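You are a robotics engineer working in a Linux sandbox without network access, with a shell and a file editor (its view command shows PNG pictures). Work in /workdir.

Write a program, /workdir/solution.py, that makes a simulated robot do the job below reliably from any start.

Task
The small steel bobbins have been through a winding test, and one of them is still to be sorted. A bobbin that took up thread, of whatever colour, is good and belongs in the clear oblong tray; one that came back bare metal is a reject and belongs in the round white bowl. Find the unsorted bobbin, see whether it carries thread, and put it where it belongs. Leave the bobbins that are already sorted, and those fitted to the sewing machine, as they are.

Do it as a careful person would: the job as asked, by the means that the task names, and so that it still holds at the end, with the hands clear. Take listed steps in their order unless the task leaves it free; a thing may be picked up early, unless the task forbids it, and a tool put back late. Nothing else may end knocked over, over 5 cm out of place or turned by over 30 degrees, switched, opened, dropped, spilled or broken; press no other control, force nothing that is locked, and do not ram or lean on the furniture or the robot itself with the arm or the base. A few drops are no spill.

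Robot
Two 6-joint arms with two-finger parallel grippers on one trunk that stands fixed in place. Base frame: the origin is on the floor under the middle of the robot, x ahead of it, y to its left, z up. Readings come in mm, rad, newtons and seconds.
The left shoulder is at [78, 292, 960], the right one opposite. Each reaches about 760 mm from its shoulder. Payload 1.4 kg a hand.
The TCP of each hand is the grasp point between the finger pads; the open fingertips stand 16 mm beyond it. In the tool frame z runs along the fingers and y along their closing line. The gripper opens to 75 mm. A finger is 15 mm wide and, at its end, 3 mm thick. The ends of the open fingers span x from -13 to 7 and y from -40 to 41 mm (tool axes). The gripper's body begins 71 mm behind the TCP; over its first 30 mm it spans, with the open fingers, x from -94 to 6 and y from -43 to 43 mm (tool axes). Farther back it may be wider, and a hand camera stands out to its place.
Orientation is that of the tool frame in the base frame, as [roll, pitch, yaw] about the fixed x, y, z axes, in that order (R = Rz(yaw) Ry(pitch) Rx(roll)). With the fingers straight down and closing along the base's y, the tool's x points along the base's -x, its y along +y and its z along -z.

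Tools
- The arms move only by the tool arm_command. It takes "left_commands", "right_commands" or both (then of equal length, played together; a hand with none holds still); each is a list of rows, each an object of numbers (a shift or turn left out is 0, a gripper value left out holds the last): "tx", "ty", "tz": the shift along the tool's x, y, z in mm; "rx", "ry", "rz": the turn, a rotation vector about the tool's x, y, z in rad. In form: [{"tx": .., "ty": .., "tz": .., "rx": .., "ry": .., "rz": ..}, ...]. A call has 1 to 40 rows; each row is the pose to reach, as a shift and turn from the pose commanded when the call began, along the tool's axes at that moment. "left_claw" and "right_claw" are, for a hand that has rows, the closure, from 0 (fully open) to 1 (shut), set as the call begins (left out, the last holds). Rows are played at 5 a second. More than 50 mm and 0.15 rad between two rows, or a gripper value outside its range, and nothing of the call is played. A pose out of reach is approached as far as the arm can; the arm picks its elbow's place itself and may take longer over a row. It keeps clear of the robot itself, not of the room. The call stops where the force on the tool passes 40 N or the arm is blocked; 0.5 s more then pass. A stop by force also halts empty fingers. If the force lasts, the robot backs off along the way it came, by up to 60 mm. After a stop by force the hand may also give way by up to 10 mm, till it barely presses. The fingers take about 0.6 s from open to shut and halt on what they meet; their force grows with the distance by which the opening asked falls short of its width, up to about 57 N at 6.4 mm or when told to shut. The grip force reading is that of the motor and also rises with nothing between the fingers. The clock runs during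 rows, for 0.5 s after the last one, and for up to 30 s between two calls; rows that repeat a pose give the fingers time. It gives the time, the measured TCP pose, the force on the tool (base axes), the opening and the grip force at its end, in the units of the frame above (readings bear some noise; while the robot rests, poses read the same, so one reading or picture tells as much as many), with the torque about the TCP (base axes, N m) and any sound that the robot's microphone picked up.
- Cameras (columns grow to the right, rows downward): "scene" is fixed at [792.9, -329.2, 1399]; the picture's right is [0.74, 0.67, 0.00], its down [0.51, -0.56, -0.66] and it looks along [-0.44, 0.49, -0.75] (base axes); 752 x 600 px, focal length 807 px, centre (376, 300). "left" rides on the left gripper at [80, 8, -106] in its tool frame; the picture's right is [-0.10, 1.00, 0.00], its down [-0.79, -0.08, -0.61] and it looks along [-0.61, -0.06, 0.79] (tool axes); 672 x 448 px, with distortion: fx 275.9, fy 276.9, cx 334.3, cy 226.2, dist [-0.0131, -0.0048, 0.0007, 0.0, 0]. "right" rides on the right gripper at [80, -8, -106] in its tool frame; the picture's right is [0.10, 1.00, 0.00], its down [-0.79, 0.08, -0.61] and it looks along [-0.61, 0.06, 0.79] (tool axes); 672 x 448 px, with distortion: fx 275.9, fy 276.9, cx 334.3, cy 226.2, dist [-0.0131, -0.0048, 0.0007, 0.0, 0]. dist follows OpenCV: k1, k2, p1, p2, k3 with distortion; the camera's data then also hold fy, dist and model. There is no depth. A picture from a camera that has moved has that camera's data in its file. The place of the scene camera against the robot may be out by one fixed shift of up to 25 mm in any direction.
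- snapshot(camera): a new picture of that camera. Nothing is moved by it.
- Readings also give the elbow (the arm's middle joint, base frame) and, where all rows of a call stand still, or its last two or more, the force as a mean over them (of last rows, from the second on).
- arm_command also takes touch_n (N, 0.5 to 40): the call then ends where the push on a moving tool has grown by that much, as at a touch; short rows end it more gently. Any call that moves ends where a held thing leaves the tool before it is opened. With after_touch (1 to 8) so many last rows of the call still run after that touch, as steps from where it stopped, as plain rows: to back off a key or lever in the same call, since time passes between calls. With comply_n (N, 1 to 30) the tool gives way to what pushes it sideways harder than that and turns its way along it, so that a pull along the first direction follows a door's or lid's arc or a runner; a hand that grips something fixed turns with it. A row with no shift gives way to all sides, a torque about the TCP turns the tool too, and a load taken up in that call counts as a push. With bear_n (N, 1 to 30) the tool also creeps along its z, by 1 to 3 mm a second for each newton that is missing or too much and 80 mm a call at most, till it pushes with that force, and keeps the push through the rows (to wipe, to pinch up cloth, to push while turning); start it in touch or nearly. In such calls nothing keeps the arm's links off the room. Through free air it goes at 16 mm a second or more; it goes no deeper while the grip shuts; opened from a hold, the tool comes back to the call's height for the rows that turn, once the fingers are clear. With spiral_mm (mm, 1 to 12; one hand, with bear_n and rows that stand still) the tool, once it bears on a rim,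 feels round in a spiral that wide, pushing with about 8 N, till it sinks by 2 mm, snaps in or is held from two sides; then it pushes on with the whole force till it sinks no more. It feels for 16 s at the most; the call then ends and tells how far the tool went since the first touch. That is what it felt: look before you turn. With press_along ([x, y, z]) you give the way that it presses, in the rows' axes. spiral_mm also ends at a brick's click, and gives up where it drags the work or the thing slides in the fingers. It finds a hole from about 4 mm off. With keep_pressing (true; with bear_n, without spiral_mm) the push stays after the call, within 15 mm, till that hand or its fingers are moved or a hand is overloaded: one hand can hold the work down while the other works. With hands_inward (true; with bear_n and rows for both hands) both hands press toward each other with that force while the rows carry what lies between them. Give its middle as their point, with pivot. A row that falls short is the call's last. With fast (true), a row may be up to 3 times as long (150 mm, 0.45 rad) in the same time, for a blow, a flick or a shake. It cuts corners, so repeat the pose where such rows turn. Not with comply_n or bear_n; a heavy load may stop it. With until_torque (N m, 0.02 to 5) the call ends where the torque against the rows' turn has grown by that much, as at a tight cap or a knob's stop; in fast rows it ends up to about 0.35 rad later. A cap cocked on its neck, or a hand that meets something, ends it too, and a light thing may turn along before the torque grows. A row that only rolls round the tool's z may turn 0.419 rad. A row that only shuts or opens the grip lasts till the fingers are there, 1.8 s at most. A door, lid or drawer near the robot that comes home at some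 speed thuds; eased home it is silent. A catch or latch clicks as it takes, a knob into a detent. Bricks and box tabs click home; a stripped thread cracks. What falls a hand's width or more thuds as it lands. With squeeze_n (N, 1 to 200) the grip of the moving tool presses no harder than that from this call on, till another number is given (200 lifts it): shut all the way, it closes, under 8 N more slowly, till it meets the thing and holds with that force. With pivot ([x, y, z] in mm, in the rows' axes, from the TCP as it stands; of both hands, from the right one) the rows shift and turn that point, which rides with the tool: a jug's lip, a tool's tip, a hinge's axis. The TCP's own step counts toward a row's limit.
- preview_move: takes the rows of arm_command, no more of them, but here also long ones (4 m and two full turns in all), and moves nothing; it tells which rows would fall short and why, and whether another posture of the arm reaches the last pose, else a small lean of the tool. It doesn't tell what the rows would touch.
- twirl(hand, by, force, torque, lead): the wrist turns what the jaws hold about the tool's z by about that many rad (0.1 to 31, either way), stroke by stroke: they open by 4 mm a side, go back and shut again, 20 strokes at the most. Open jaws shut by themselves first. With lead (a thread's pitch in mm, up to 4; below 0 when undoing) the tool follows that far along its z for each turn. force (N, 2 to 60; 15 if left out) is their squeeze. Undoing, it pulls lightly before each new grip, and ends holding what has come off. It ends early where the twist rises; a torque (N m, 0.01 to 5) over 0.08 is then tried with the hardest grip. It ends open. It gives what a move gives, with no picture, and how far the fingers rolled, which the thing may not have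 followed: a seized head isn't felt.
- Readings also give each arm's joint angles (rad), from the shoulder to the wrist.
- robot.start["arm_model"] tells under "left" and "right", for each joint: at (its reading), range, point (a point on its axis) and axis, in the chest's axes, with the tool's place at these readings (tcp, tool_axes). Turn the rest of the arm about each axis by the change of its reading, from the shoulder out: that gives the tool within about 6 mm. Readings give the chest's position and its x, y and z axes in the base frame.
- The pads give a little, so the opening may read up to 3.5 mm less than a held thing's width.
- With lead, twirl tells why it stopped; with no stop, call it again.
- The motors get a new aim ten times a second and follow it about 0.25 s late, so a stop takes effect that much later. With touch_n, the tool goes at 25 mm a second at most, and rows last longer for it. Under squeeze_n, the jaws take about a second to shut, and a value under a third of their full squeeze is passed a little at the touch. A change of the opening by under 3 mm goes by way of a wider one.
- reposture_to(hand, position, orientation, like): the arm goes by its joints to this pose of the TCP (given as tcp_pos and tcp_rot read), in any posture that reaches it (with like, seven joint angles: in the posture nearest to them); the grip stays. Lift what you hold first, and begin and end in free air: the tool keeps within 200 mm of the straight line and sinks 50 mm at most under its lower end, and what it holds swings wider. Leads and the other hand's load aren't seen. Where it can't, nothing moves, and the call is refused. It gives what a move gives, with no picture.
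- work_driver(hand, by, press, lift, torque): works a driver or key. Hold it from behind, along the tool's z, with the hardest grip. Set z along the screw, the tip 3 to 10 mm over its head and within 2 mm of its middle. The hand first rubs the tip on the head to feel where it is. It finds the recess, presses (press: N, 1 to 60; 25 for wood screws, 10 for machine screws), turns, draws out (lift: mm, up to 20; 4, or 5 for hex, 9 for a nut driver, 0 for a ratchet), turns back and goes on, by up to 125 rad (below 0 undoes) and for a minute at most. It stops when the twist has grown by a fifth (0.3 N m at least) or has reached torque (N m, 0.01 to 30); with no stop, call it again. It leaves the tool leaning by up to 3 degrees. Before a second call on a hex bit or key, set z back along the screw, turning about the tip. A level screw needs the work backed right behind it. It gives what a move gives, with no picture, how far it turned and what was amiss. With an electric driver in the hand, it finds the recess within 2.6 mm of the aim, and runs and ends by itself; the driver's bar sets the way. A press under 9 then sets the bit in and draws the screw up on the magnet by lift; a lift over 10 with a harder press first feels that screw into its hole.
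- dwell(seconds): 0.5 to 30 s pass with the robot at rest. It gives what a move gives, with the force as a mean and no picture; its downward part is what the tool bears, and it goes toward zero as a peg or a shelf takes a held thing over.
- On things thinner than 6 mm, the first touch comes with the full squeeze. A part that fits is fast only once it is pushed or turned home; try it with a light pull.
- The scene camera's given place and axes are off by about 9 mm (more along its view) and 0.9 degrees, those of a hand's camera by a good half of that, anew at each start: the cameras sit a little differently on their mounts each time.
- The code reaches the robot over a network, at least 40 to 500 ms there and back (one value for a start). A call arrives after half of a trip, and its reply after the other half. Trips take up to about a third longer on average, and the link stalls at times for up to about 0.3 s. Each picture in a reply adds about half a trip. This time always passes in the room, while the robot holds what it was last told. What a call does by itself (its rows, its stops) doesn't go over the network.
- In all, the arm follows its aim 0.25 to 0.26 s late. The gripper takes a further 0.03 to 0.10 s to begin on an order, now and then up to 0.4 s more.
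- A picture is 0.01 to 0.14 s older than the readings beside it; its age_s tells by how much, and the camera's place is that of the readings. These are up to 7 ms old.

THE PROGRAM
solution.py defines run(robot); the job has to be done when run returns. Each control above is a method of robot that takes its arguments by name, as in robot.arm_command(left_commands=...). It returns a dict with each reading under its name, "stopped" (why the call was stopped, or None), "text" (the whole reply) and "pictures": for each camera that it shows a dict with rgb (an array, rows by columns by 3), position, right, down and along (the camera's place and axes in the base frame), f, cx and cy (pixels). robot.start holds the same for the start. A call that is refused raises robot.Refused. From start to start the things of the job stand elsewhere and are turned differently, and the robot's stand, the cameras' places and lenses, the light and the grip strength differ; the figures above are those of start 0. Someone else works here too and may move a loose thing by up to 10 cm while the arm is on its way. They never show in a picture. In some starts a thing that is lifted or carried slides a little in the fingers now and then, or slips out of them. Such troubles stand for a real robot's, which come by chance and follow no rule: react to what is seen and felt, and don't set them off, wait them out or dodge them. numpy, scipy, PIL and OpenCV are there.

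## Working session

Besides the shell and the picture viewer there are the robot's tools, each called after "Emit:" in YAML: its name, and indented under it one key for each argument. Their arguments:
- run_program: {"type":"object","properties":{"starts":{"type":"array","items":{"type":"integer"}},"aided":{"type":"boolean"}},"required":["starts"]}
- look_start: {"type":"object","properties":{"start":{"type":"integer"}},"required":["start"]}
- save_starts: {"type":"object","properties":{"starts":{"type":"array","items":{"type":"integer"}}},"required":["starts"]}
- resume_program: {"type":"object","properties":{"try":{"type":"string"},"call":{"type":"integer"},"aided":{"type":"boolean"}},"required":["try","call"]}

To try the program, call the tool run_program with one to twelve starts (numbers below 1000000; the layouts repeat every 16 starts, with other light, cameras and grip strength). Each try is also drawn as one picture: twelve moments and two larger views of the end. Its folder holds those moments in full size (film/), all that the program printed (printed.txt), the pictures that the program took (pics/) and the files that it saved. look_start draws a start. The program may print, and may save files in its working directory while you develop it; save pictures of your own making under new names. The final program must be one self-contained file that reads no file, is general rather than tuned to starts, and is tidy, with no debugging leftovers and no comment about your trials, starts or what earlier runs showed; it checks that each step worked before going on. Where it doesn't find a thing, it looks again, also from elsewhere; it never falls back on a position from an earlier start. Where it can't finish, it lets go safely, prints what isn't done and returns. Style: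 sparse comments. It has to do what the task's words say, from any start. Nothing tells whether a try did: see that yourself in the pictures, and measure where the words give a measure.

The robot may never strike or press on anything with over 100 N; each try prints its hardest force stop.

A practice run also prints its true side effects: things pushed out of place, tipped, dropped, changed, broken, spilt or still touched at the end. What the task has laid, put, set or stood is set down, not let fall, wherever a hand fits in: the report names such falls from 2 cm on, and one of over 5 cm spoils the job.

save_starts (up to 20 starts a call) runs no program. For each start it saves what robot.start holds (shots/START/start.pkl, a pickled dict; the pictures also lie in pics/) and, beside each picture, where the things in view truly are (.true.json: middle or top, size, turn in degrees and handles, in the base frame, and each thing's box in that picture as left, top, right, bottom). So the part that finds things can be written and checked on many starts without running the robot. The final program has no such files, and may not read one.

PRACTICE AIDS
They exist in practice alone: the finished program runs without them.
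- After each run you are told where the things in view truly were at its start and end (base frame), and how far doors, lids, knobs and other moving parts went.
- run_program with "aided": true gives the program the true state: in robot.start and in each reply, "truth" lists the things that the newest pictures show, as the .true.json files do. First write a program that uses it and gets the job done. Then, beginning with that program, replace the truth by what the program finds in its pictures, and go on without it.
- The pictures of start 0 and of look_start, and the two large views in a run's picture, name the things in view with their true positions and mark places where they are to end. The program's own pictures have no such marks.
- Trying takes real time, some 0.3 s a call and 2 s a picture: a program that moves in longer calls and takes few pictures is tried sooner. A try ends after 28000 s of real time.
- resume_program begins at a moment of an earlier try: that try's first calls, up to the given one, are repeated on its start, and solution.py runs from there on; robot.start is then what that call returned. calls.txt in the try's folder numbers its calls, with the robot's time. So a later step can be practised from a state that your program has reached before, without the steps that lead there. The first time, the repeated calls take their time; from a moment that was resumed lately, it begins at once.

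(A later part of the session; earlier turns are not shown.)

```bash
cd /workdir && ls && cat mk.sh && wc -l p?.py dbg.py sol.py && cat p1.py
```

```text
c.py
dbg.py
dev_ok1.py
exlib.py
f.py
g.py
j.py
kin.py
main.py
mk.sh
mont.py
o.pkl
o1.pkl
p1.py
p2.py
p3.py
p4.py
p5.py
pics
rp.py
runs
shots
sol.py
solution.py
start0
t1.py
t10.py
t11.py
t12.py
t2.py
t3.py
t4.py
t5.py
t6.py
t7.py
t8.py
t9.py
tile.py
tr.py
v
vis.py
vis_ok1.py
z.py
cat p1.py p2.py p3.py p4.py p5.py > sol.py; cat sol.py dbg.py $@ > solution.py; python3 -m pyflakes sol.py 2>&1 | head -5
   327 p1.py
   189 p2.py
    36 p3.py
   209 p4.py
   304 p5.py
    54 dbg.py
  1065 sol.py
  2184 total
"""Sorts the loose bobbin: a wound one into the clear tray, a bare one into the white bowl."""

import copy
import itertools

import cv2
import numpy as np
from numpy.lib.stride_tricks import sliding_window_view
from scipy.ndimage import gaussian_filter1d
from scipy.optimize import least_squares
from scipy.spatial.transform import Rotation

# Lengths are in mm, tilts in degrees.
UP = np.array([0.0, 0.0, 1.0])
TABLE_Z = 750.0
WORK_AREA = (230.0, 950.0, -480.0, 520.0)

BOBBIN_R, BOBBIN_H, FLANGE = 10.25, 11.4, 0.25
HUB_R, BORE_R, HOLES, HOLE_RING, HOLE_R = 3.45, 2.6, 7, 7.0, 2.15
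THREAD_RADII = (6.0, 7.5, 9.0)
FAR_MATCH, CLOSE_MATCH, FINE_GRAIN = 0.4, 0.5, 0.62
WIDE_RANGES, CLOSE_RANGES = (0.82, 0.88, 0.94, 1.0, 1.06, 1.13, 1.2), (0.96, 1.0, 1.04)

ARM_FOOT = {"left": np.array([60.0, 300.0]), "right": np.array([60.0, -300.0])}
SHOULDER_Z, SHOULDER_OUT, WRIST_LINK = 960.0, 20.0, 74.0
JOINT_PLAY = np.array([3.0, 13.0, 0.0, 8.0, 6.0, 5.0, 4.0]) / 1000
EASY_STRETCH, FULL_STRETCH = 494.0, 505.0
LEAST_TILT, EASY_TILT, MOST_TILT = 22.0, 36.0, 46.0
ROW_KEYS = ("tx", "ty", "tz", "rx", "ry", "rz")

# Points in tool axes: the wrist's middle, the lowest corner of the fingers, a held bobbin's middle.
WRIST, TIP, HELD = np.array([-44.0, 0, -166.0]), np.array([7.0, 0, 16.0]), np.array([2.5, 0, 14.0])
WIDE, NARROW, LOOSE, LEAST_HELD, SQUEEZE = 75.0, 42.0, 27.0, 5.0, 20.0
TIP_HEIGHT, CARRY = 2.0, 60.0
RELAY_COST, ROUNDS = 35.0, 12

# Places to look from, for the left hand: x, y, height over the table, tilt.
LOOKOUTS = ((400, 200, 190, 15), (400, 20, 190, 15), (500, 0, 150, 28), (490, 200, 190, 45))


def unit(v):
    return v / np.linalg.norm(v, axis=-1, keepdims=True)


def across(axis):
    a = unit(np.cross(axis, [1.0, 0, 0] if abs(axis[0]) < 0.8 else [0, 1.0, 0]))
    return a, np.cross(axis, a)


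def flat_dist(a, b):
    return float(np.hypot(a[0] - b[0], a[1] - b[1]))


def area_around(point, radius):
    return point[0] - radius, point[0] + radius, point[1] - radius, point[1] + radius


def blur(image, sigma):
    return cv2.GaussianBlur(image, (0, 0), sigma)


def ring_kernel(inner, outer):
    r = np.hypot(*np.mgrid[-int(outer):int(outer) + 1, -int(outer):int(outer) + 1])
    k = ((r >= inner) & (r <= outer)).astype(np.float32)
    return k / k.sum()


def peaks(score, least, spacing, most):
    score, found = score.copy(), []
    while len(found) < most and score.max() > least:
        i, j = np.unravel_index(score.argmax(), score.shape)
        found.append((i, j))
        cv2.circle(score, (int(j), int(i)), int(spacing), -1e3, -1)
    return found


class View:
    """A picture and its camera, in the base frame as the robot reads it."""

    def __init__(self, pic):
        self.rgb = np.asarray(pic["rgb"], np.float32)
        self.grey = self.rgb.mean(2)
        self.pos = np.array(pic["position"], float)
        self.axes = np.array([pic["right"], pic["down"], pic["along"]], float)
        self.f = np.array([pic["f"], pic.get("fy", pic["f"])], float)
        self.c = np.array([pic["cx"], pic["cy"]], float)
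        self.dist = np.array(pic.get("dist", np.zeros(5)), float)
        self.free = np.ones(self.grey.shape, np.float32)
        self.table = self._table_colour()

    def _table_colour(self):
        _, colours, seen = self.from_above(TABLE_Z, 6.0)
        shades = colours[seen] if seen.sum() > 50 else self.rgb.reshape(-1, 3)
        grey = shades.mean(1)
        return np.median(shades[grey >= np.percentile(grey, 60)], 0) + 1

    def _bend(self, xy):
        k1, k2, p1, p2, k3 = self.dist
        x, y = xy[..., 0], xy[..., 1]
        r2 = np.minimum(x * x + y * y, 3.0)
        g = r2 * (k1 + r2 * (k2 + r2 * k3))
        return np.stack([x * g + 2 * p1 * x * y + p2 * (r2 + 2 * x * x),
                         y * g + p1 * (r2 + 2 * y * y) + 2 * p2 * x * y], -1)

    def scale(self, p):
        """Pixels per millimetre at p."""
        return self.f[0] / max((p - self.pos) @ self.axes[2], 30.0)

    def pixel(self, p):
        q = (p - self.pos) @ self.axes.T
        xy = np.clip(q[..., :2] / np.maximum(q[..., 2:], 1e-3), -3, 3)
        return (xy + self._bend(xy)) * self.f + self.c

    def ray(self, uv):
        xy = seen = (np.asarray(uv, float) - self.c) / self.f
        for _ in range(4):
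            xy = seen - self._bend(xy)
        return unit(np.concatenate([xy, np.ones_like(xy[..., :1])], -1) @ self.axes)

    def sample(self, image, uv):
        uv = uv.astype(np.float32)
        return cv2.remap(image, uv[..., 0], uv[..., 1], cv2.INTER_LINEAR)

    def from_above(self, z, step, area=WORK_AREA):
        """The level z as a map: its points, their colours, and which of them are in view."""
        x, y = np.meshgrid(np.arange(area[0], area[1], step), np.arange(area[2], area[3], step),
                           indexing="ij")
        points = np.dstack([x, y, np.full_like(x, z)])
        uv = self.pixel(points)
        return points, self.sample(self.rgb, uv), self.sample(self.free, uv) > 0.99


def range_ratio(view, point, z):
    return (view.pos[2] - point[2]) / max(view.pos[2] - z, 1.0)


def on_level(view, point, z):
    """Where the line of sight through the point meets the level z."""
    return view.pos + (point - view.pos) / max(range_ratio(view, point, z), 0.1)


def like_table(colours, table):
    ratio = colours / table
    return (ratio.mean(-1) > 0.45) & (np.ptp(ratio, axis=-1) < 0.16 * ratio.mean(-1))


def small_things(view, area, step=1.5):
    """Bobbin-sized spots that stand alone on the table, as (point, clutter around it)."""
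    points, colours, seen = view.from_above(TABLE_Z + BOBBIN_H / 2, step, area)
    if seen.sum() < 500:
        return []
    colours[~seen] = np.median(colours[seen], 0)
    ground = cv2.medianBlur(colours.astype(np.uint8), 41).astype(np.float32) + 1
    change = colours / ground - 1
    odd = np.abs(change.mean(2)) + 1.5 * np.ptp(change, axis=2)
    odd = np.clip((odd - 0.07) / 0.25, 0, 1) * seen
    inside = cv2.filter2D(odd, -1, ring_kernel(0, 10 / step))
    around = cv2.filter2D(odd, -1, ring_kernel(22 / step, 38 / step))
    score = (inside - 1.5 * around) * (seen & like_table(ground, view.table))
    found = []
    for k in peaks(score, 0.15, 20 / step, 8):
        spot = points[k]
        for _ in range(3):
            weight = odd ** 2 * (np.linalg.norm(points - spot, axis=2) < 19) + 1e-12
            spot = np.tensordot(weight, points, 2) / weight.sum()
        found.append((spot, float(around[k])))
    return found


def bobbin_layers(rays, eye, centre, axis, spin, core, soft):
    """How much of each ray meets the bore, the near flange, the core, the far flange and the rims."""
    frame = np.array([*across(axis), axis])
    o, d = (frame @ (eye - centre)).tolist(), rays @ frame.T.astype(np.float32)
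    side = 1.0 if o[2] >= 0 else -1.0
    height, foot = side * o[2], o[0] + 1j * o[1]
    dz = side * d[..., 2]
    slope = (d[..., 0] + 1j * d[..., 1]) / np.where(np.abs(dz) < 1e-4, 1e-4, dz)
    nearest = height - (foot * slope.conj()).real / np.maximum(np.abs(slope) ** 2, 1e-9)

    def at(h):
        return foot + slope * (h - height)

    def within(radius, low, high):
        return radius - np.abs(at(np.clip(nearest, low, high)))

    def cover(depth):
        return np.clip(0.5 + depth / soft, 0, 1)

    def flange(h):
        p, pitch = at(h) * complex(np.exp(-1j * spin)), 2 * np.pi / HOLES
        hole = np.abs(p - HOLE_RING * np.exp(1j * pitch * np.round(np.angle(p) / pitch)))
        return cover(np.minimum(within(BOBBIN_R, h - FLANGE, h + FLANGE), hole - HOLE_R))

    h = BOBBIN_H / 2 - FLANGE
    near, body, far = flange(h), cover(within(core, -h, h)), flange(-h)
    bore = cover(BORE_R - np.abs(at(h)))
    rim_near, rim_far = [cover(np.abs(at(k)) - BOBBIN_R + 0.5) for k in (h, -h)]
    far = far * (1 - near) * (1 - body)
    return np.dstack([near * bore, near * (1 - bore - rim_near), (1 - near) * body, far * (1 - rim_far),
                      near * rim_near + far * rim_far]).astype(np.float32)


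class BobbinFit:
    """Lays a drawn bobbin over the picture; the colours of its parts are left free."""

    def __init__(self, view, centre, axis=UP, core=HUB_R):
        self.view, self.core = view, core
        self.centre, self.axis, self.spin = np.array(centre, float), np.array(axis, float), 0.0
        self.match = 0.0

    def _window(self, step, reach, fine=1):
        """Points of a square around the centre that faces the camera."""
        half = int(reach / step)
        ticks = ((np.arange((2 * half + 1) * fine) + 0.5) / fine - 0.5 - half) * step
        a, b = across(unit(self.centre - self.view.pos))
        return self.centre + ticks[:, None, None] * a + ticks[None, :, None] * b

    def _cut(self, least_step):
        view = self.view
        self.grain = 1 / view.scale(self.centre)
        self.step = max(least_step, 0.8 * self.grain)
        uv = view.pixel(self._window(self.step, 16.0))
        self.rays = unit(self._window(self.step, 16.0, 2) - view.pos).astype(np.float32)
        x, y = np.meshgrid(*[np.linspace(-1, 1, len(uv), dtype=np.float32)] * 2)
        self.weight = view.sample(view.free, uv) * (x * x + y * y < 1.1)
        self.out, self.slopes = np.hypot(x, y), [x, y] if self.grain < FINE_GRAIN else []
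        order = 4 if self.slopes else 1
        self.shading = np.dstack([x ** i * y ** j for i in range(order + 1) for j in range(order + 1 - i)])
        self.patch = self._flat(view.sample(view.rgb, uv))

    def _flat(self, image):
        return (image * self.weight[..., None]).reshape(self.weight.size, -1).astype(float)

    def _basis(self, centre, axis, spin, core=None):
        layers = bobbin_layers(self.rays, self.view.pos, centre, axis, spin, core or self.core,
                               0.6 * self.step)
        layers = cv2.resize(layers, self.weight.shape, interpolation=cv2.INTER_AREA)
        layers = blur(layers, 0.65 * self.grain / self.step)
        solid = layers.sum(2)
        halo = blur(solid, 1.1 * self.grain / self.step) - solid
        sheen = [layers[..., k] * slope for k in (1, 3) for slope in self.slopes]
        ground = np.dstack([np.exp(-2.5 * self.out ** 2), self.shading]) * (1 - solid[..., None])
        return self._flat(np.dstack([layers, halo, *sheen, ground]))

    def _misfit(self, basis):
        colours = np.linalg.solve(basis.T @ basis + 1e-3 * np.eye(basis.shape[1]), basis.T @ self.patch)
        return (basis @ colours - self.patch).ravel()

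    def search(self, ranges, axes=None, slack=7.0):
        """Tries every shift within the slack at each range, axis and turn."""
        view = self.view
        self._cut(0.9)
        if self.weight.mean() < 0.3:
            return self
        n = len(self.weight)
        points = self._window(self.step, 16.0 + slack)
        uv = view.pixel(points)
        wide, free = view.sample(view.rgb, uv), view.sample(view.free, uv) > 0.99
        wide[~free] = np.median(wide[free], 0)
        shifted = sliding_window_view(wide, (n, n), (0, 1)) * self.weight
        count = len(shifted)
        shifted = shifted.reshape(-1, n * n).astype(float)
        smooth = np.linalg.qr(self._flat(self.shading))[0]
        shifted -= shifted @ smooth @ smooth.T
        best, middle = -1.0, self.centre
        for scale in ranges:
            for axis in [self.axis] if axes is None else axes:
                for spin in np.arange(5) * 2 * np.pi / HOLES / 5:
                    basis = self._basis(view.pos + scale * (middle - view.pos), axis, spin)[:, :-smooth.shape[1]]
                    parts = np.linalg.qr(basis - smooth @ (smooth.T @ basis))[0]
                    gain = np.square(shifted @ parts).reshape(count * count, -1).sum(1)
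                    k = gain.argmax()
                    if gain[k] > best:
                        best, spot = gain[k], points[k // count + n // 2, k % count + n // 2]
                        self.centre, self.axis, self.spin = view.pos + scale * (spot - view.pos), axis, spin
        self._cut(0.9)
        return self._judge()

    def _judge(self):
        """Sets match: how much better the drawing explains the detail than a plain lump would."""
        def detail(flat):
            image, w = flat.reshape(*self.weight.shape, 3), np.dstack([self.weight] * 3)
            sigma = max(2.5, 1.5 * self.grain) / self.step
            return np.square(image - w * blur(image, sigma) / (blur(w, sigma) + 1e-6)).sum()

        lump = self._basis(self.centre, self.axis, self.spin, BOBBIN_R)
        plain = detail(self._misfit(np.column_stack([lump[:, :5].sum(1), lump[:, 5:]])))
        self.misfit = detail(self._misfit(self._basis(self.centre, self.axis, self.spin)))
        self.match = float((plain - self.misfit) / (plain + 3e-4 * np.square(self.patch).sum() + 1.0))
        return self

    def stands_clear(self):
        """Whether the ground is of one shade all round."""
        rings = (self.out > 0.92) & (self.weight > 0.99)
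        grey = self.patch[rings.ravel()].mean(1)
        return self.weight.mean() > 0.55 and np.percentile(grey, 15) > 0.55 * np.percentile(grey, 85)

    def refine(self, lean=0.08):
        self._cut(0.5)
        sight = self.centre - self.view.pos
        shifts = np.array([*np.array(across(unit(sight))) * self.grain, 0.04 * sight])
        tilts = 0.06 * np.array(across(self.axis))
        stiff = np.array([0.02, 0.02, 0.15, 0.06 / lean, 0.06 / lean, 0.05]) ** 2

        def pose(x):
            return self.centre + x[:3] @ shifts, unit(self.axis + x[3:5] @ tilts), self.spin + 0.1 * x[5]

        def error(x):
            return self._misfit(self._basis(*pose(x)))

        x = np.zeros(6)
        now = error(x)
        for _ in range(10):
            slopes = np.array([error(x + e) - now for e in 0.1 * np.eye(6)]) / 0.1
            prior = stiff * (now @ now) / 60 + 1e-6
            step = -np.linalg.solve(slopes @ slopes.T + np.diag(prior), slopes @ now + prior * x)
            step /= max(1.0, np.abs(step).max() / 2)
            new = error(x + step)
            if new @ new + prior @ (x + step) ** 2 >= now @ now + prior @ x ** 2:
                break
            x, now = x + step, new
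            if np.abs(step).max() < 0.04:
                break
        self.centre, self.axis, self.spin = pose(x)
        return self._judge()
```

```bash
cd /workdir && cat p2.py p3.py
```

```text
def examine(view, point, axis=UP, ranges=WIDE_RANGES, slack=7.0):
    """The best drawing of a bare or wound bobbin near the point."""
    fits = []
    for core in (HUB_R, THREAD_RADII[-1]):
        fit = BobbinFit(view, point, axis, core).search(ranges, slack=slack)
        fits.append(fit.refine() if fit.match > 0.15 else fit)
        if fit.match > 0.6:
            break
    return max(fits, key=lambda f: f.match)


def examine_on_rims(view, point, ranges=(0.85, 0.93, 1.0), slack=7.0):
    axes = [np.array([np.cos(a), np.sin(a), 0.0]) for a in np.arange(12) * np.pi / 12]
    fits = [BobbinFit(view, point, core=core).search(ranges, axes, slack) for core in (HUB_R, THREAD_RADII[-1])]
    fit = max(fits, key=lambda f: f.match)
    return fit.refine(0.2) if fit.match > 0.1 else fit


def thread_evidence(fit):
    """Above 0 where a body of thread between the flanges explains the picture better than a hub."""
    misfits = []
    for core in (HUB_R, *THREAD_RADII):
        other = copy.copy(fit)
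        other.core = core
        misfits.append(other.refine().misfit)
    return float(np.log(misfits[0] / min(misfits[1:])))


def foot_depth(axis):
    """How far a bobbin with this axis reaches below its middle."""
    return BOBBIN_H / 2 * abs(axis[2]) + BOBBIN_R * np.hypot(axis[0], axis[1]) * (abs(axis[2]) < 0.9)


def clear_table(view, point, radius):
    """Whether the picture shows nothing but table around the point."""
    _, colours, seen = view.from_above(point[2], 2.0, area_around(point, radius))
    if seen.mean() < 0.5:
        return False
    shade = blur(np.log(colours + 20), 1.0)
    rough = np.abs(np.gradient(shade, axis=(0, 1))).max((0, 3)) > 0.03
    inner = cv2.erode(seen.astype(np.uint8), np.ones((7, 7))) > 0
    return like_table(colours, view.table)[seen].mean() > 0.98 and (rough & inner).sum() < 10


def rounded_outline(radius, half_length, half_width):
    ring = radius * np.exp(2j * np.pi * np.arange(120) / 120)
    return np.clip(ring.real, -half_length, half_length) + 1j * np.clip(ring.imag, -half_width, half_width)


def normals(outline):
    along = np.roll(outline, -1) - np.roll(outline, 1)
    return -1j * along / (np.abs(along) + 1e-9)


def spread(spots, centre, axis, heading):
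    """Points of a vessel's rim plane, from spots given as along + 1j * across."""
    along = unit(np.cross([-np.sin(heading), np.cos(heading), 0.0], axis))
    return centre + np.multiply.outer(spots.real, along) + np.multiply.outer(spots.imag, np.cross(axis, along))


class Vessel:
    """The bowl or the tray: where its rim was last seen, and the place in it for the bobbin."""

    floor_height = 4.0

    def __init__(self):
        self.centre, self.axis, self.heading, self.place = None, UP, 0.0, 0j

    def floor(self):
        rim = spread(self.place, self.centre, self.axis, self.heading)
        return rim - (self.height - self.floor_height) * self.axis

    def _guesses(self, view, area):
        """Likely outlines in the map of the rim's level, as (centre, heading, outline, strength)."""
        step = self.map_step
        points, colours, seen = view.from_above(TABLE_Z + self.height, step / 2, area)
        points, seen = points[::2, ::2], cv2.erode(seen.astype(np.uint8), np.ones((7, 7)))[::2, ::2] > 0
        gx, gy = np.gradient(blur(np.log(colours + 20), 1.0), axis=(0, 1))
        even, odd, power = [blur(g.sum(2), 1.0)[::2, ::2]
                            for g in (gx * gx - gy * gy, 2 * gx * gy, gx * gx + gy * gy)]
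        even, odd = [g / (power + 1.5e-4) * seen for g in (even, odd)]
        shapes = [(heading, size * (self.outline.real + 1j * wider * self.outline.imag))
                  for heading, size, wider in itertools.product(self.headings, self.sizes, self.widenings)]
        best, which = np.zeros(seen.shape), np.zeros(seen.shape, int)
        for k, (heading, outline) in enumerate(shapes):
            band = (outline / step + np.outer([-0.65, 0, 0.65], normals(outline))) * np.exp(1j * heading)
            half = int(np.abs(band).max()) + 1
            kernel = np.zeros((2 * half + 1,) * 2, complex)
            np.add.at(kernel, tuple(np.round(part).astype(int) + half for part in (band.real, band.imag)),
                      (normals(outline) * np.exp(1j * heading)) ** 2 / band.size)
            score = (cv2.filter2D(even, -1, kernel.real.copy(), borderType=0)
                     + cv2.filter2D(odd, -1, kernel.imag.copy(), borderType=0))
            which[score > best] = k
            best = np.maximum(best, score)
        return [(points[k], *shapes[which[k]], best[k]) for k in peaks(best, 0.2, 40 / step, 4)]

    def _fit(self, view, guess, heading, outline):
        """Fits the rim to the edges near a guess: its pose, and the shares of it found and in view."""
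        shade = blur(np.log(view.grey + 20), 0.7)

        def pose(x):
            return guess + x[:3], unit(UP + [x[3], x[4], 0]), heading + x[5]

        def drawn(x):
            return view.pixel(spread(self.outline, *pose(x)))

        x, uv = np.zeros(6), view.pixel(spread(outline, guess, UP, heading))
        for reach in (6.0, 4.0, 3.0, 2.5):
            scale, out = view.scale(pose(x)[0]), normals(uv @ [1, 1j])
            out = np.column_stack([out.real, out.imag])
            offsets = np.arange(-1, 1.001, 0.05) * max(reach * scale, 3.0)
            probes = uv[:, None] + out[:, None] * offsets[:, None]
            usable = view.sample(view.free, probes).min(1) > 0.99
            edges = np.abs(np.gradient(view.sample(shade, probes), offsets, axis=1))
            edges = gaussian_filter1d(edges, 1.0, axis=0, mode="wrap")
            found = offsets[edges.argmax(1)]
            good = usable & (edges.max(1) > 0.008) & (np.abs(found) < offsets[-2])
            if good.sum() < 30:
                return pose(x), 0.0, 0.0
            marks = uv + out * found[:, None]

            def gaps(x):
                miss = np.sum((drawn(x) - marks) * out, 1)[good]
                return np.r_[miss / max(0.6 * scale, 0.6), x / [25, 25, 25, 0.03, 0.03, 0.1]]

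            fit = least_squares(gaps, x, loss="soft_l1", x_scale=[1, 1, 1, 0.02, 0.02, 0.02])
            x, uv = fit.x, drawn(fit.x)
        return pose(x), (np.abs(fit.fun[:-6]) < 2).sum() / len(uv), usable.mean()

    def _colours(self, view, pose, sizes):
        uv = view.pixel(spread(np.outer(sizes, self.outline), *pose))
        return view.sample(view.rgb, uv)[view.sample(view.free, uv) > 0.99]

    def find(self, view, near=None):
        """Tells whether the picture shows the vessel on the table, and takes its place from there."""
        best, best_score = None, self.least_score
        for *guess, strength in self._guesses(view, WORK_AREA if near is None else area_around(near, 210)):
            pose, share, shown = self._fit(view, *guess)
            if share < 0.35 or shown < 0.5 or not 0.75 < range_ratio(view, pose[0], TABLE_Z + self.height) < 1.35:
                continue
            inside, around = self._colours(view, pose, (0.3, 0.5, 0.7)), self._colours(view, pose, (1.3, 1.55))
            if len(inside) < 30 or len(around) < 30 or like_table(around, view.table).mean() < 0.45:
                continue
            r, g, b = np.percentile(inside, self.floor_rank, 0) / view.table
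            score = (strength + share) / shown ** 0.5 - 2 * max(0.72 - g, 0)
            if self.warmth[0] < r / b < self.warmth[1] and 0.48 < g / (r + b) < 0.535 and score > best_score:
                best, best_score = pose, score
        if best is not None:
            self.centre, self.axis, heading = best
            self.heading = heading + np.pi * np.round((self.heading - heading) / np.pi)
        return best is not None

    def covers(self, point):
        spot = (point - self.centre) @ [1, 1j, 0] * np.exp(-1j * self.heading)
        return bool((((spot - self.outline) / normals(self.outline)).real < 0).all())


class Bowl(Vessel):
    name, height, radius, most_tilt = "bowl", 41.0, 49.0, MOST_TILT
    outline = rounded_outline(radius, radius, radius)
    map_step, headings, sizes, widenings = 2.0, (0.0,), (0.88, 0.94, 1.0, 1.06, 1.12), (1.0,)
    least_score, floor_rank, warmth = 1.1, 50, (0.95, 1.28)

    def gap(self, balls, table):
        """The least distance from these balls (x, y, z, radius) to the bowl."""
        out = np.hypot(*(balls[:, :2] - self.centre[:2]).T) - self.radius - 1
        over = balls[:, 2] - table - self.height
        return (np.hypot(np.maximum(out, 0), np.maximum(over, 0)) - balls[:, 3]).min()


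class Tray(Vessel):
    name, height, most_tilt = "tray", 10.0, 66.0
    outline = rounded_outline(73.5, 66.5, 35.0)
    map_step, headings = 3.0, np.arange(24) * np.pi / 24
    sizes, widenings = (0.8, 0.87, 0.93, 1.0, 1.07, 1.15), (0.86, 1.0, 1.15)
    least_score, floor_rank, warmth = 1.3, 85, (0.88, 1.16)

    def choose_place(self, view):
        """Picks the emptiest place along the tray's middle; tells whether a bobbin has room there."""
        spots = np.add.outer(np.arange(-60.0, 61), 1j * np.arange(-14.0, 15))
        uv = view.pixel(spread(spots, self.centre - 3 * self.axis, self.axis, self.heading))
        shade = blur(np.log(view.sample(view.rgb, uv) + 20), 1.0)
        rough = np.abs(np.gradient(shade, axis=0)).max(2) > 0.025
        taken = (rough | (view.sample(view.free, uv) < 0.99)).mean(1)
        taken = np.convolve(taken, np.ones(27) / 27, "valid")
        self.place = complex(np.mean(np.flatnonzero(taken <= taken.min() + 1e-3)) - len(taken) // 2)
        return taken[int(self.place.real) + len(taken) // 2] < 0.08


def fingertip_pixel(view, expected):
    """The end of the dark finger that points up the picture near the expected pixel."""
    corner = np.round(expected) - 30
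    fine = np.dstack(np.meshgrid(*[np.arange(0, 64, 0.25)] * 2)) + corner
    grey = view.sample(view.grey, fine)
    dark, light = np.percentile(grey[-60:], 8), np.median(grey)
    if light < 1.6 * dark + 10:
        return None
    labels = cv2.connectedComponents((grey < 0.55 * dark + 0.45 * light).astype(np.uint8))[1]
    finger = labels == labels[-1, grey[-1].argmin()]
    rows = np.flatnonzero(finger.any(1))
    if not 8 < rows[0] < 220 or finger[rows[0]:rows[0] + 16].sum(1).max() > 48:
        return None
    end = slice(rows[0] + 4, rows[0] + 12)
    return np.array([fine[end][finger[end]][:, 0].mean(), fine[rows[0], 0, 1]])


def fingertip_offset(view, tcp, rot, opening):
    """How far the hand's camera sits from its given place, judged by the two fingertips."""
    tips = tcp + (TIP + np.outer([-1, 1], [0, opening / 2 + 1.9, 0])) @ rot.T
    seen = [fingertip_pixel(view, view.pixel(tip)) for tip in tips]
    if any(uv is None for uv in seen):
        return None
    fit = least_squares(lambda x: (view.pixel(tips - rot @ x) - seen).ravel(), np.zeros(3))
    return fit.x if np.abs(fit.fun).max() < 1.5 and np.abs(fit.x).max() < 22 else None


def hide_gripper(view):
    dark = (view.grey < 0.42 * np.percentile(view.grey, 80)).astype(np.uint8)
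    labels = cv2.connectedComponents(cv2.morphologyEx(dark, cv2.MORPH_OPEN, np.ones((11, 11))))[1]
    own = np.isin(labels, [k for k in np.unique(labels[-6:, 200:-200]) if k]).astype(np.uint8)
    for _ in range(16):
        own = cv2.dilate(own, np.ones((3, 3))) & dark
    view.free[cv2.dilate(own, np.ones((7, 7))) > 0] = 0
```

```bash
cd /workdir && cat p4.py
```

```text
def stance(side, point, tilt, yaw=0.0, roll=0.0):
    """Tool axes with the fingers leaning away from the arm's foot."""
    heading = np.degrees(np.arctan2(*(point[:2] - ARM_FOOT[side])[::-1])) + yaw
    lean = Rotation.from_euler("ZY", [heading, -tilt], degrees=True).as_matrix()
    return lean @ np.diag([-1.0, 1.0, -1.0]) @ Rotation.from_euler("z", roll, degrees=True).as_matrix()


def stretch(side, tcp, rot):
    """The distance that upper arm and forearm have to span."""
    wrist = tcp + rot @ WRIST
    out = np.r_[unit(wrist[:2] - ARM_FOOT[side]), 0.0]
    along = unit((rot[:, 2] @ out) * out + rot[2, 2] * UP)
    return np.linalg.norm(wrist - WRIST_LINK * along - np.r_[ARM_FOOT[side], SHOULDER_Z] - SHOULDER_OUT * out)


def hand_balls(tcp, rot, opening):
    """Balls (x, y, z, radius) that cover the fingers, the body and, last, the camera."""
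    g = opening / 2
    half = [(2, g + 1, 11, 5), (-4, g + 3, -3, 10), (-6, g + 7, -22, 13), (-28, g + 7, -22, 11),
            (-5, g + 15, -46, 15), (-45, g + 15, -48, 15), (-84, g + 12, -52, 13), (-5, 35, -78, 14),
            (-84, 35, -78, 14)]
    balls = np.array(half + [(x, -y, z, r) for x, y, z, r in half] + [(30, 0, -120, 16), (86, 0, -112, 24)])
    return np.c_[tcp + balls[:, :3] @ rot.T, balls[:, 3]]


def ahead_of(rot):
    return unit(np.cross(rot[:, 1], UP))


def grasp_tcp(centre, axis, rot):
    """The TCP that puts the pads round this bobbin."""
    return centre - 3.0 * ahead_of(rot) + (TIP_HEIGHT - foot_depth(axis)) * UP - rot @ TIP


def plan_grasp(side, centre, axis, bowl, liked_tilt):
    """The easiest (cost, axes) with which this hand gets at the bobbin, or None."""
    plans, table = [], centre[2] - foot_depth(axis)
    for tilt, yaw in itertools.product(np.arange(5.0, MOST_TILT + 1), range(-60, 61, 15)):
        rot = stance(side, centre, tilt, yaw)
        tcp = grasp_tcp(centre, axis, rot)
        span, balls = stretch(side, tcp, rot), hand_balls(tcp, rot, NARROW)
        gap = bowl.gap(balls, table)
        if span > FULL_STRETCH or gap < 3:
            continue
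        hidden = bowl.gap(np.c_[np.linspace(balls[-1, :3], centre, 12), np.full(12, 8)], table) < 0
        cost = (abs(tilt - liked_tilt) + 0.3 * abs(yaw) + 3 * max(tilt - EASY_TILT, 0)
                + 1.5 * max(span - EASY_STRETCH, 0) + 2 * max(25 - gap, 0) + 25 * hidden)
        if abs(axis[2]) < 0.7:
            skew = np.degrees(np.arcsin(min(abs(rot[:, 1] @ axis), 1.0)))
            cost += 1.5 * min(skew + 4, 90 - skew)
        plans.append((cost, rot))
    return min(plans, key=lambda plan: plan[0], default=None)


def plan_release(side, point, middle=None, least_tilt=LEAST_TILT):
    """The most upright (tilt, axes) that reaches the point.

    Far out the hand rolls its camera off the table, to the side from which it faces the given middle.
    """
    foot = np.r_[ARM_FOOT[side], 0.0]
    turn = 1.0 if middle is None else np.copysign(1.0, np.cross(middle - foot, point - foot)[2])
    for tilt in np.arange(max(least_tilt, LEAST_TILT), 90):
        rot = stance(side, point, tilt, roll=turn * tilt * (tilt > MOST_TILT))
        limit = EASY_STRETCH if tilt < MOST_TILT else FULL_STRETCH - 3
        if all(stretch(side, np.r_[point[:2], TABLE_Z + h] - rot @ HELD, rot) < limit for h in (10, 70)):
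            break
    return tilt, rot


def twist(start, end):
    """The shift and turn, in base axes, from one (position, axes) to another."""
    return np.r_[end[0] - start[0], Rotation.from_matrix(end[1] @ start[1].T).as_rotvec()]


def twisted(pose, way):
    return pose[0] + way[:3], Rotation.from_rotvec(way[3:]).as_matrix() @ pose[1]


class Setback(Exception):
    """A step did not work; the job goes on from a fresh look."""


class Hopeless(Exception):
    """The job cannot be finished."""


class Arm:
    def __init__(self, robot, side):
        self.robot, self.side = robot, side
        self.camera_offsets, self.load = [], None
        self._read(robot.start)
        self.command, self.attitude = (self.pos, self.rot), self.rot

    def _read(self, reply):
        self.pos = np.array(reply[self.side + "_tcp_pos"], float)
        self.rot = Rotation.from_euler("xyz", reply[self.side + "_tcp_rot"]).as_matrix()
        self.joints = np.array(reply[self.side + "_joint angles"], float)
        self.opening = float(reply[self.side + "_opening"])

    def _jacobian(self):
        model = self.robot.start["arm_model"][self.side]
        turn, shift, lines = np.eye(3), np.zeros(3), []
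        for point, axis, angle in zip(model["point"], np.array(model["axis"]), self.joints - model["at"]):
            lines.append((turn @ point + shift, turn @ axis))
            step = Rotation.from_rotvec(angle * axis).as_matrix()
            turn, shift = turn @ step, shift + turn @ (point - step @ point)
        tcp = turn @ model["tcp"] + shift
        return np.array([np.r_[np.cross(axis, tcp - point), axis] for point, axis in lines]).T

    def _lead(self, way):
        """How far the command has to run ahead, as each joint trails it by its play."""
        jacobian = self._jacobian()
        turns = np.linalg.lstsq(jacobian, way, rcond=None)[0]
        return jacobian @ (JOINT_PLAY * np.clip(turns / 0.003, -1, 1))

    def move(self, pos, rot=None, stride=30.0, opening=None, rest=1, may_touch=False, **options):
        """Goes in a straight line; tells whether it got there."""
        self.attitude = self.attitude if rot is None else rot
        start, goal = (self.pos, self.rot), (np.array(pos, float), self.attitude)
        way = twist(start, goal)
        count = np.clip(np.ceil(max(np.linalg.norm(way[:3]) / stride, np.linalg.norm(way[3:]) / 0.08)), 1, 34)
        t = np.linspace(0, 1, int(count) + 1)
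        shares = np.r_[t - 0.45 * np.sin(2 * np.pi * t) / (2 * np.pi), np.ones(rest)]
        path = [twisted(start, step) for step in np.outer(shares, way) + self._lead(way)]
        rows = [(twist(self.command, pose).reshape(2, 3) @ self.command[1]).ravel() for pose in path]
        options[self.side + "_commands"] = [dict(zip(ROW_KEYS, row.tolist())) for row in rows]
        if opening is not None:
            options[self.side + "_claw"] = 1 - opening / WIDE
        try:
            reply = self.robot.arm_command(**options)
        except self.robot.Refused as refusal:
            self.command = start
            raise Setback(f"a move was refused ({refusal})") from refusal
        self._read(reply)
        miss = twist(goal, (self.pos, self.rot))
        arrived = not reply["stopped"] and "out of reach" not in reply["text"] and np.linalg.norm(miss[:3]) < 30
        # A miss in free air is put down to the command, so that the next move makes up for it.
        self.command = twisted(path[-1], 0.5 * miss * (not may_touch)) if arrived else (self.pos, self.rot)
        if self.load is not None and self.opening < LEAST_HELD:
            self.load = None
            raise Setback("the bobbin slipped out")
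        return arrived

    def go(self, pos, rot=None, **options):
        if not self.move(pos, rot, **options):
            raise Setback(f"the {self.side} hand did not get there")

    def settle(self, pos, within, tries=3):
        for _ in range(tries):
            self.go(pos, stride=15.0)
            if np.linalg.norm(pos - self.pos) < within:
                break

    def grip(self, opening, **options):
        self.move(self.pos, self.rot, opening=opening, rest=3, may_touch=True, **options)

    def within_reach(self, tcp, rot, limit=FULL_STRETCH):
        inward = np.r_[unit(ARM_FOOT[self.side] - tcp[:2]), 0.0]
        steps = (tcp + k * inward for k in range(0, 300, 3))
        return next((p for p in steps if stretch(self.side, p, rot) < limit), tcp)

    def rise(self, height):
        """Goes straight up till the TCP is about that high over the table."""
        if self.pos[2] < TABLE_Z + height - 10:
            self.move(self.within_reach(np.r_[self.pos[:2], TABLE_Z + height], self.attitude), stride=14.0)

    def park(self):
        target = np.r_[ARM_FOOT[self.side] * [1, 1.2] + [210, 0], 970.0]
        if np.linalg.norm(self.pos - target) > 40:
            self.rise(130)
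            self.move(target, stance(self.side, target, 5))

    def tilt(self):
        return np.degrees(np.arccos(-self.attitude[2, 2]))

    def look(self, pic=None):
        view = View(pic or self.robot.snapshot(camera=self.side)["pictures"][self.side])
        if self.opening > WIDE - 5:
            offset = fingertip_offset(view, self.pos, self.rot, self.opening)
            if offset is not None:
                self.camera_offsets.append(offset)
        if self.camera_offsets:
            view.pos = view.pos + self.rot @ np.median(self.camera_offsets, 0)
        hide_gripper(view)
        return view

    def over(self, floor, rot, height=0.0):
        """The TCP with which the held bobbin is that high above the point."""
        centre, axis = self.load
        return floor + (foot_depth(rot @ axis) + height) * UP - rot @ centre

    def set_down(self, floor):
        """Lowers the held bobbin until the floor takes it, and lets go."""
        self.settle(self.over(floor, self.attitude, 8.0), within=3.0, tries=2)
        goal, stalls = self.over(floor, self.attitude), 0
        for _ in range(12):
            before = self.pos[2]
            self.go(np.r_[goal[:2], before - 3.5 - 1.5 * stalls], may_touch=True)
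            stalls = stalls + 1 if before - self.pos[2] < 1.0 else 0
            height = self.pos[2] - goal[2]
            if stalls > (height > 2.0) + (height > 6.0) or height < -18:
                break
        if height > 15:
            raise Setback("something is in the way below the hand")
        self.load = None
        self.grip(LOOSE)
        self.rise(self.pos[2] - TABLE_Z + 70)
```

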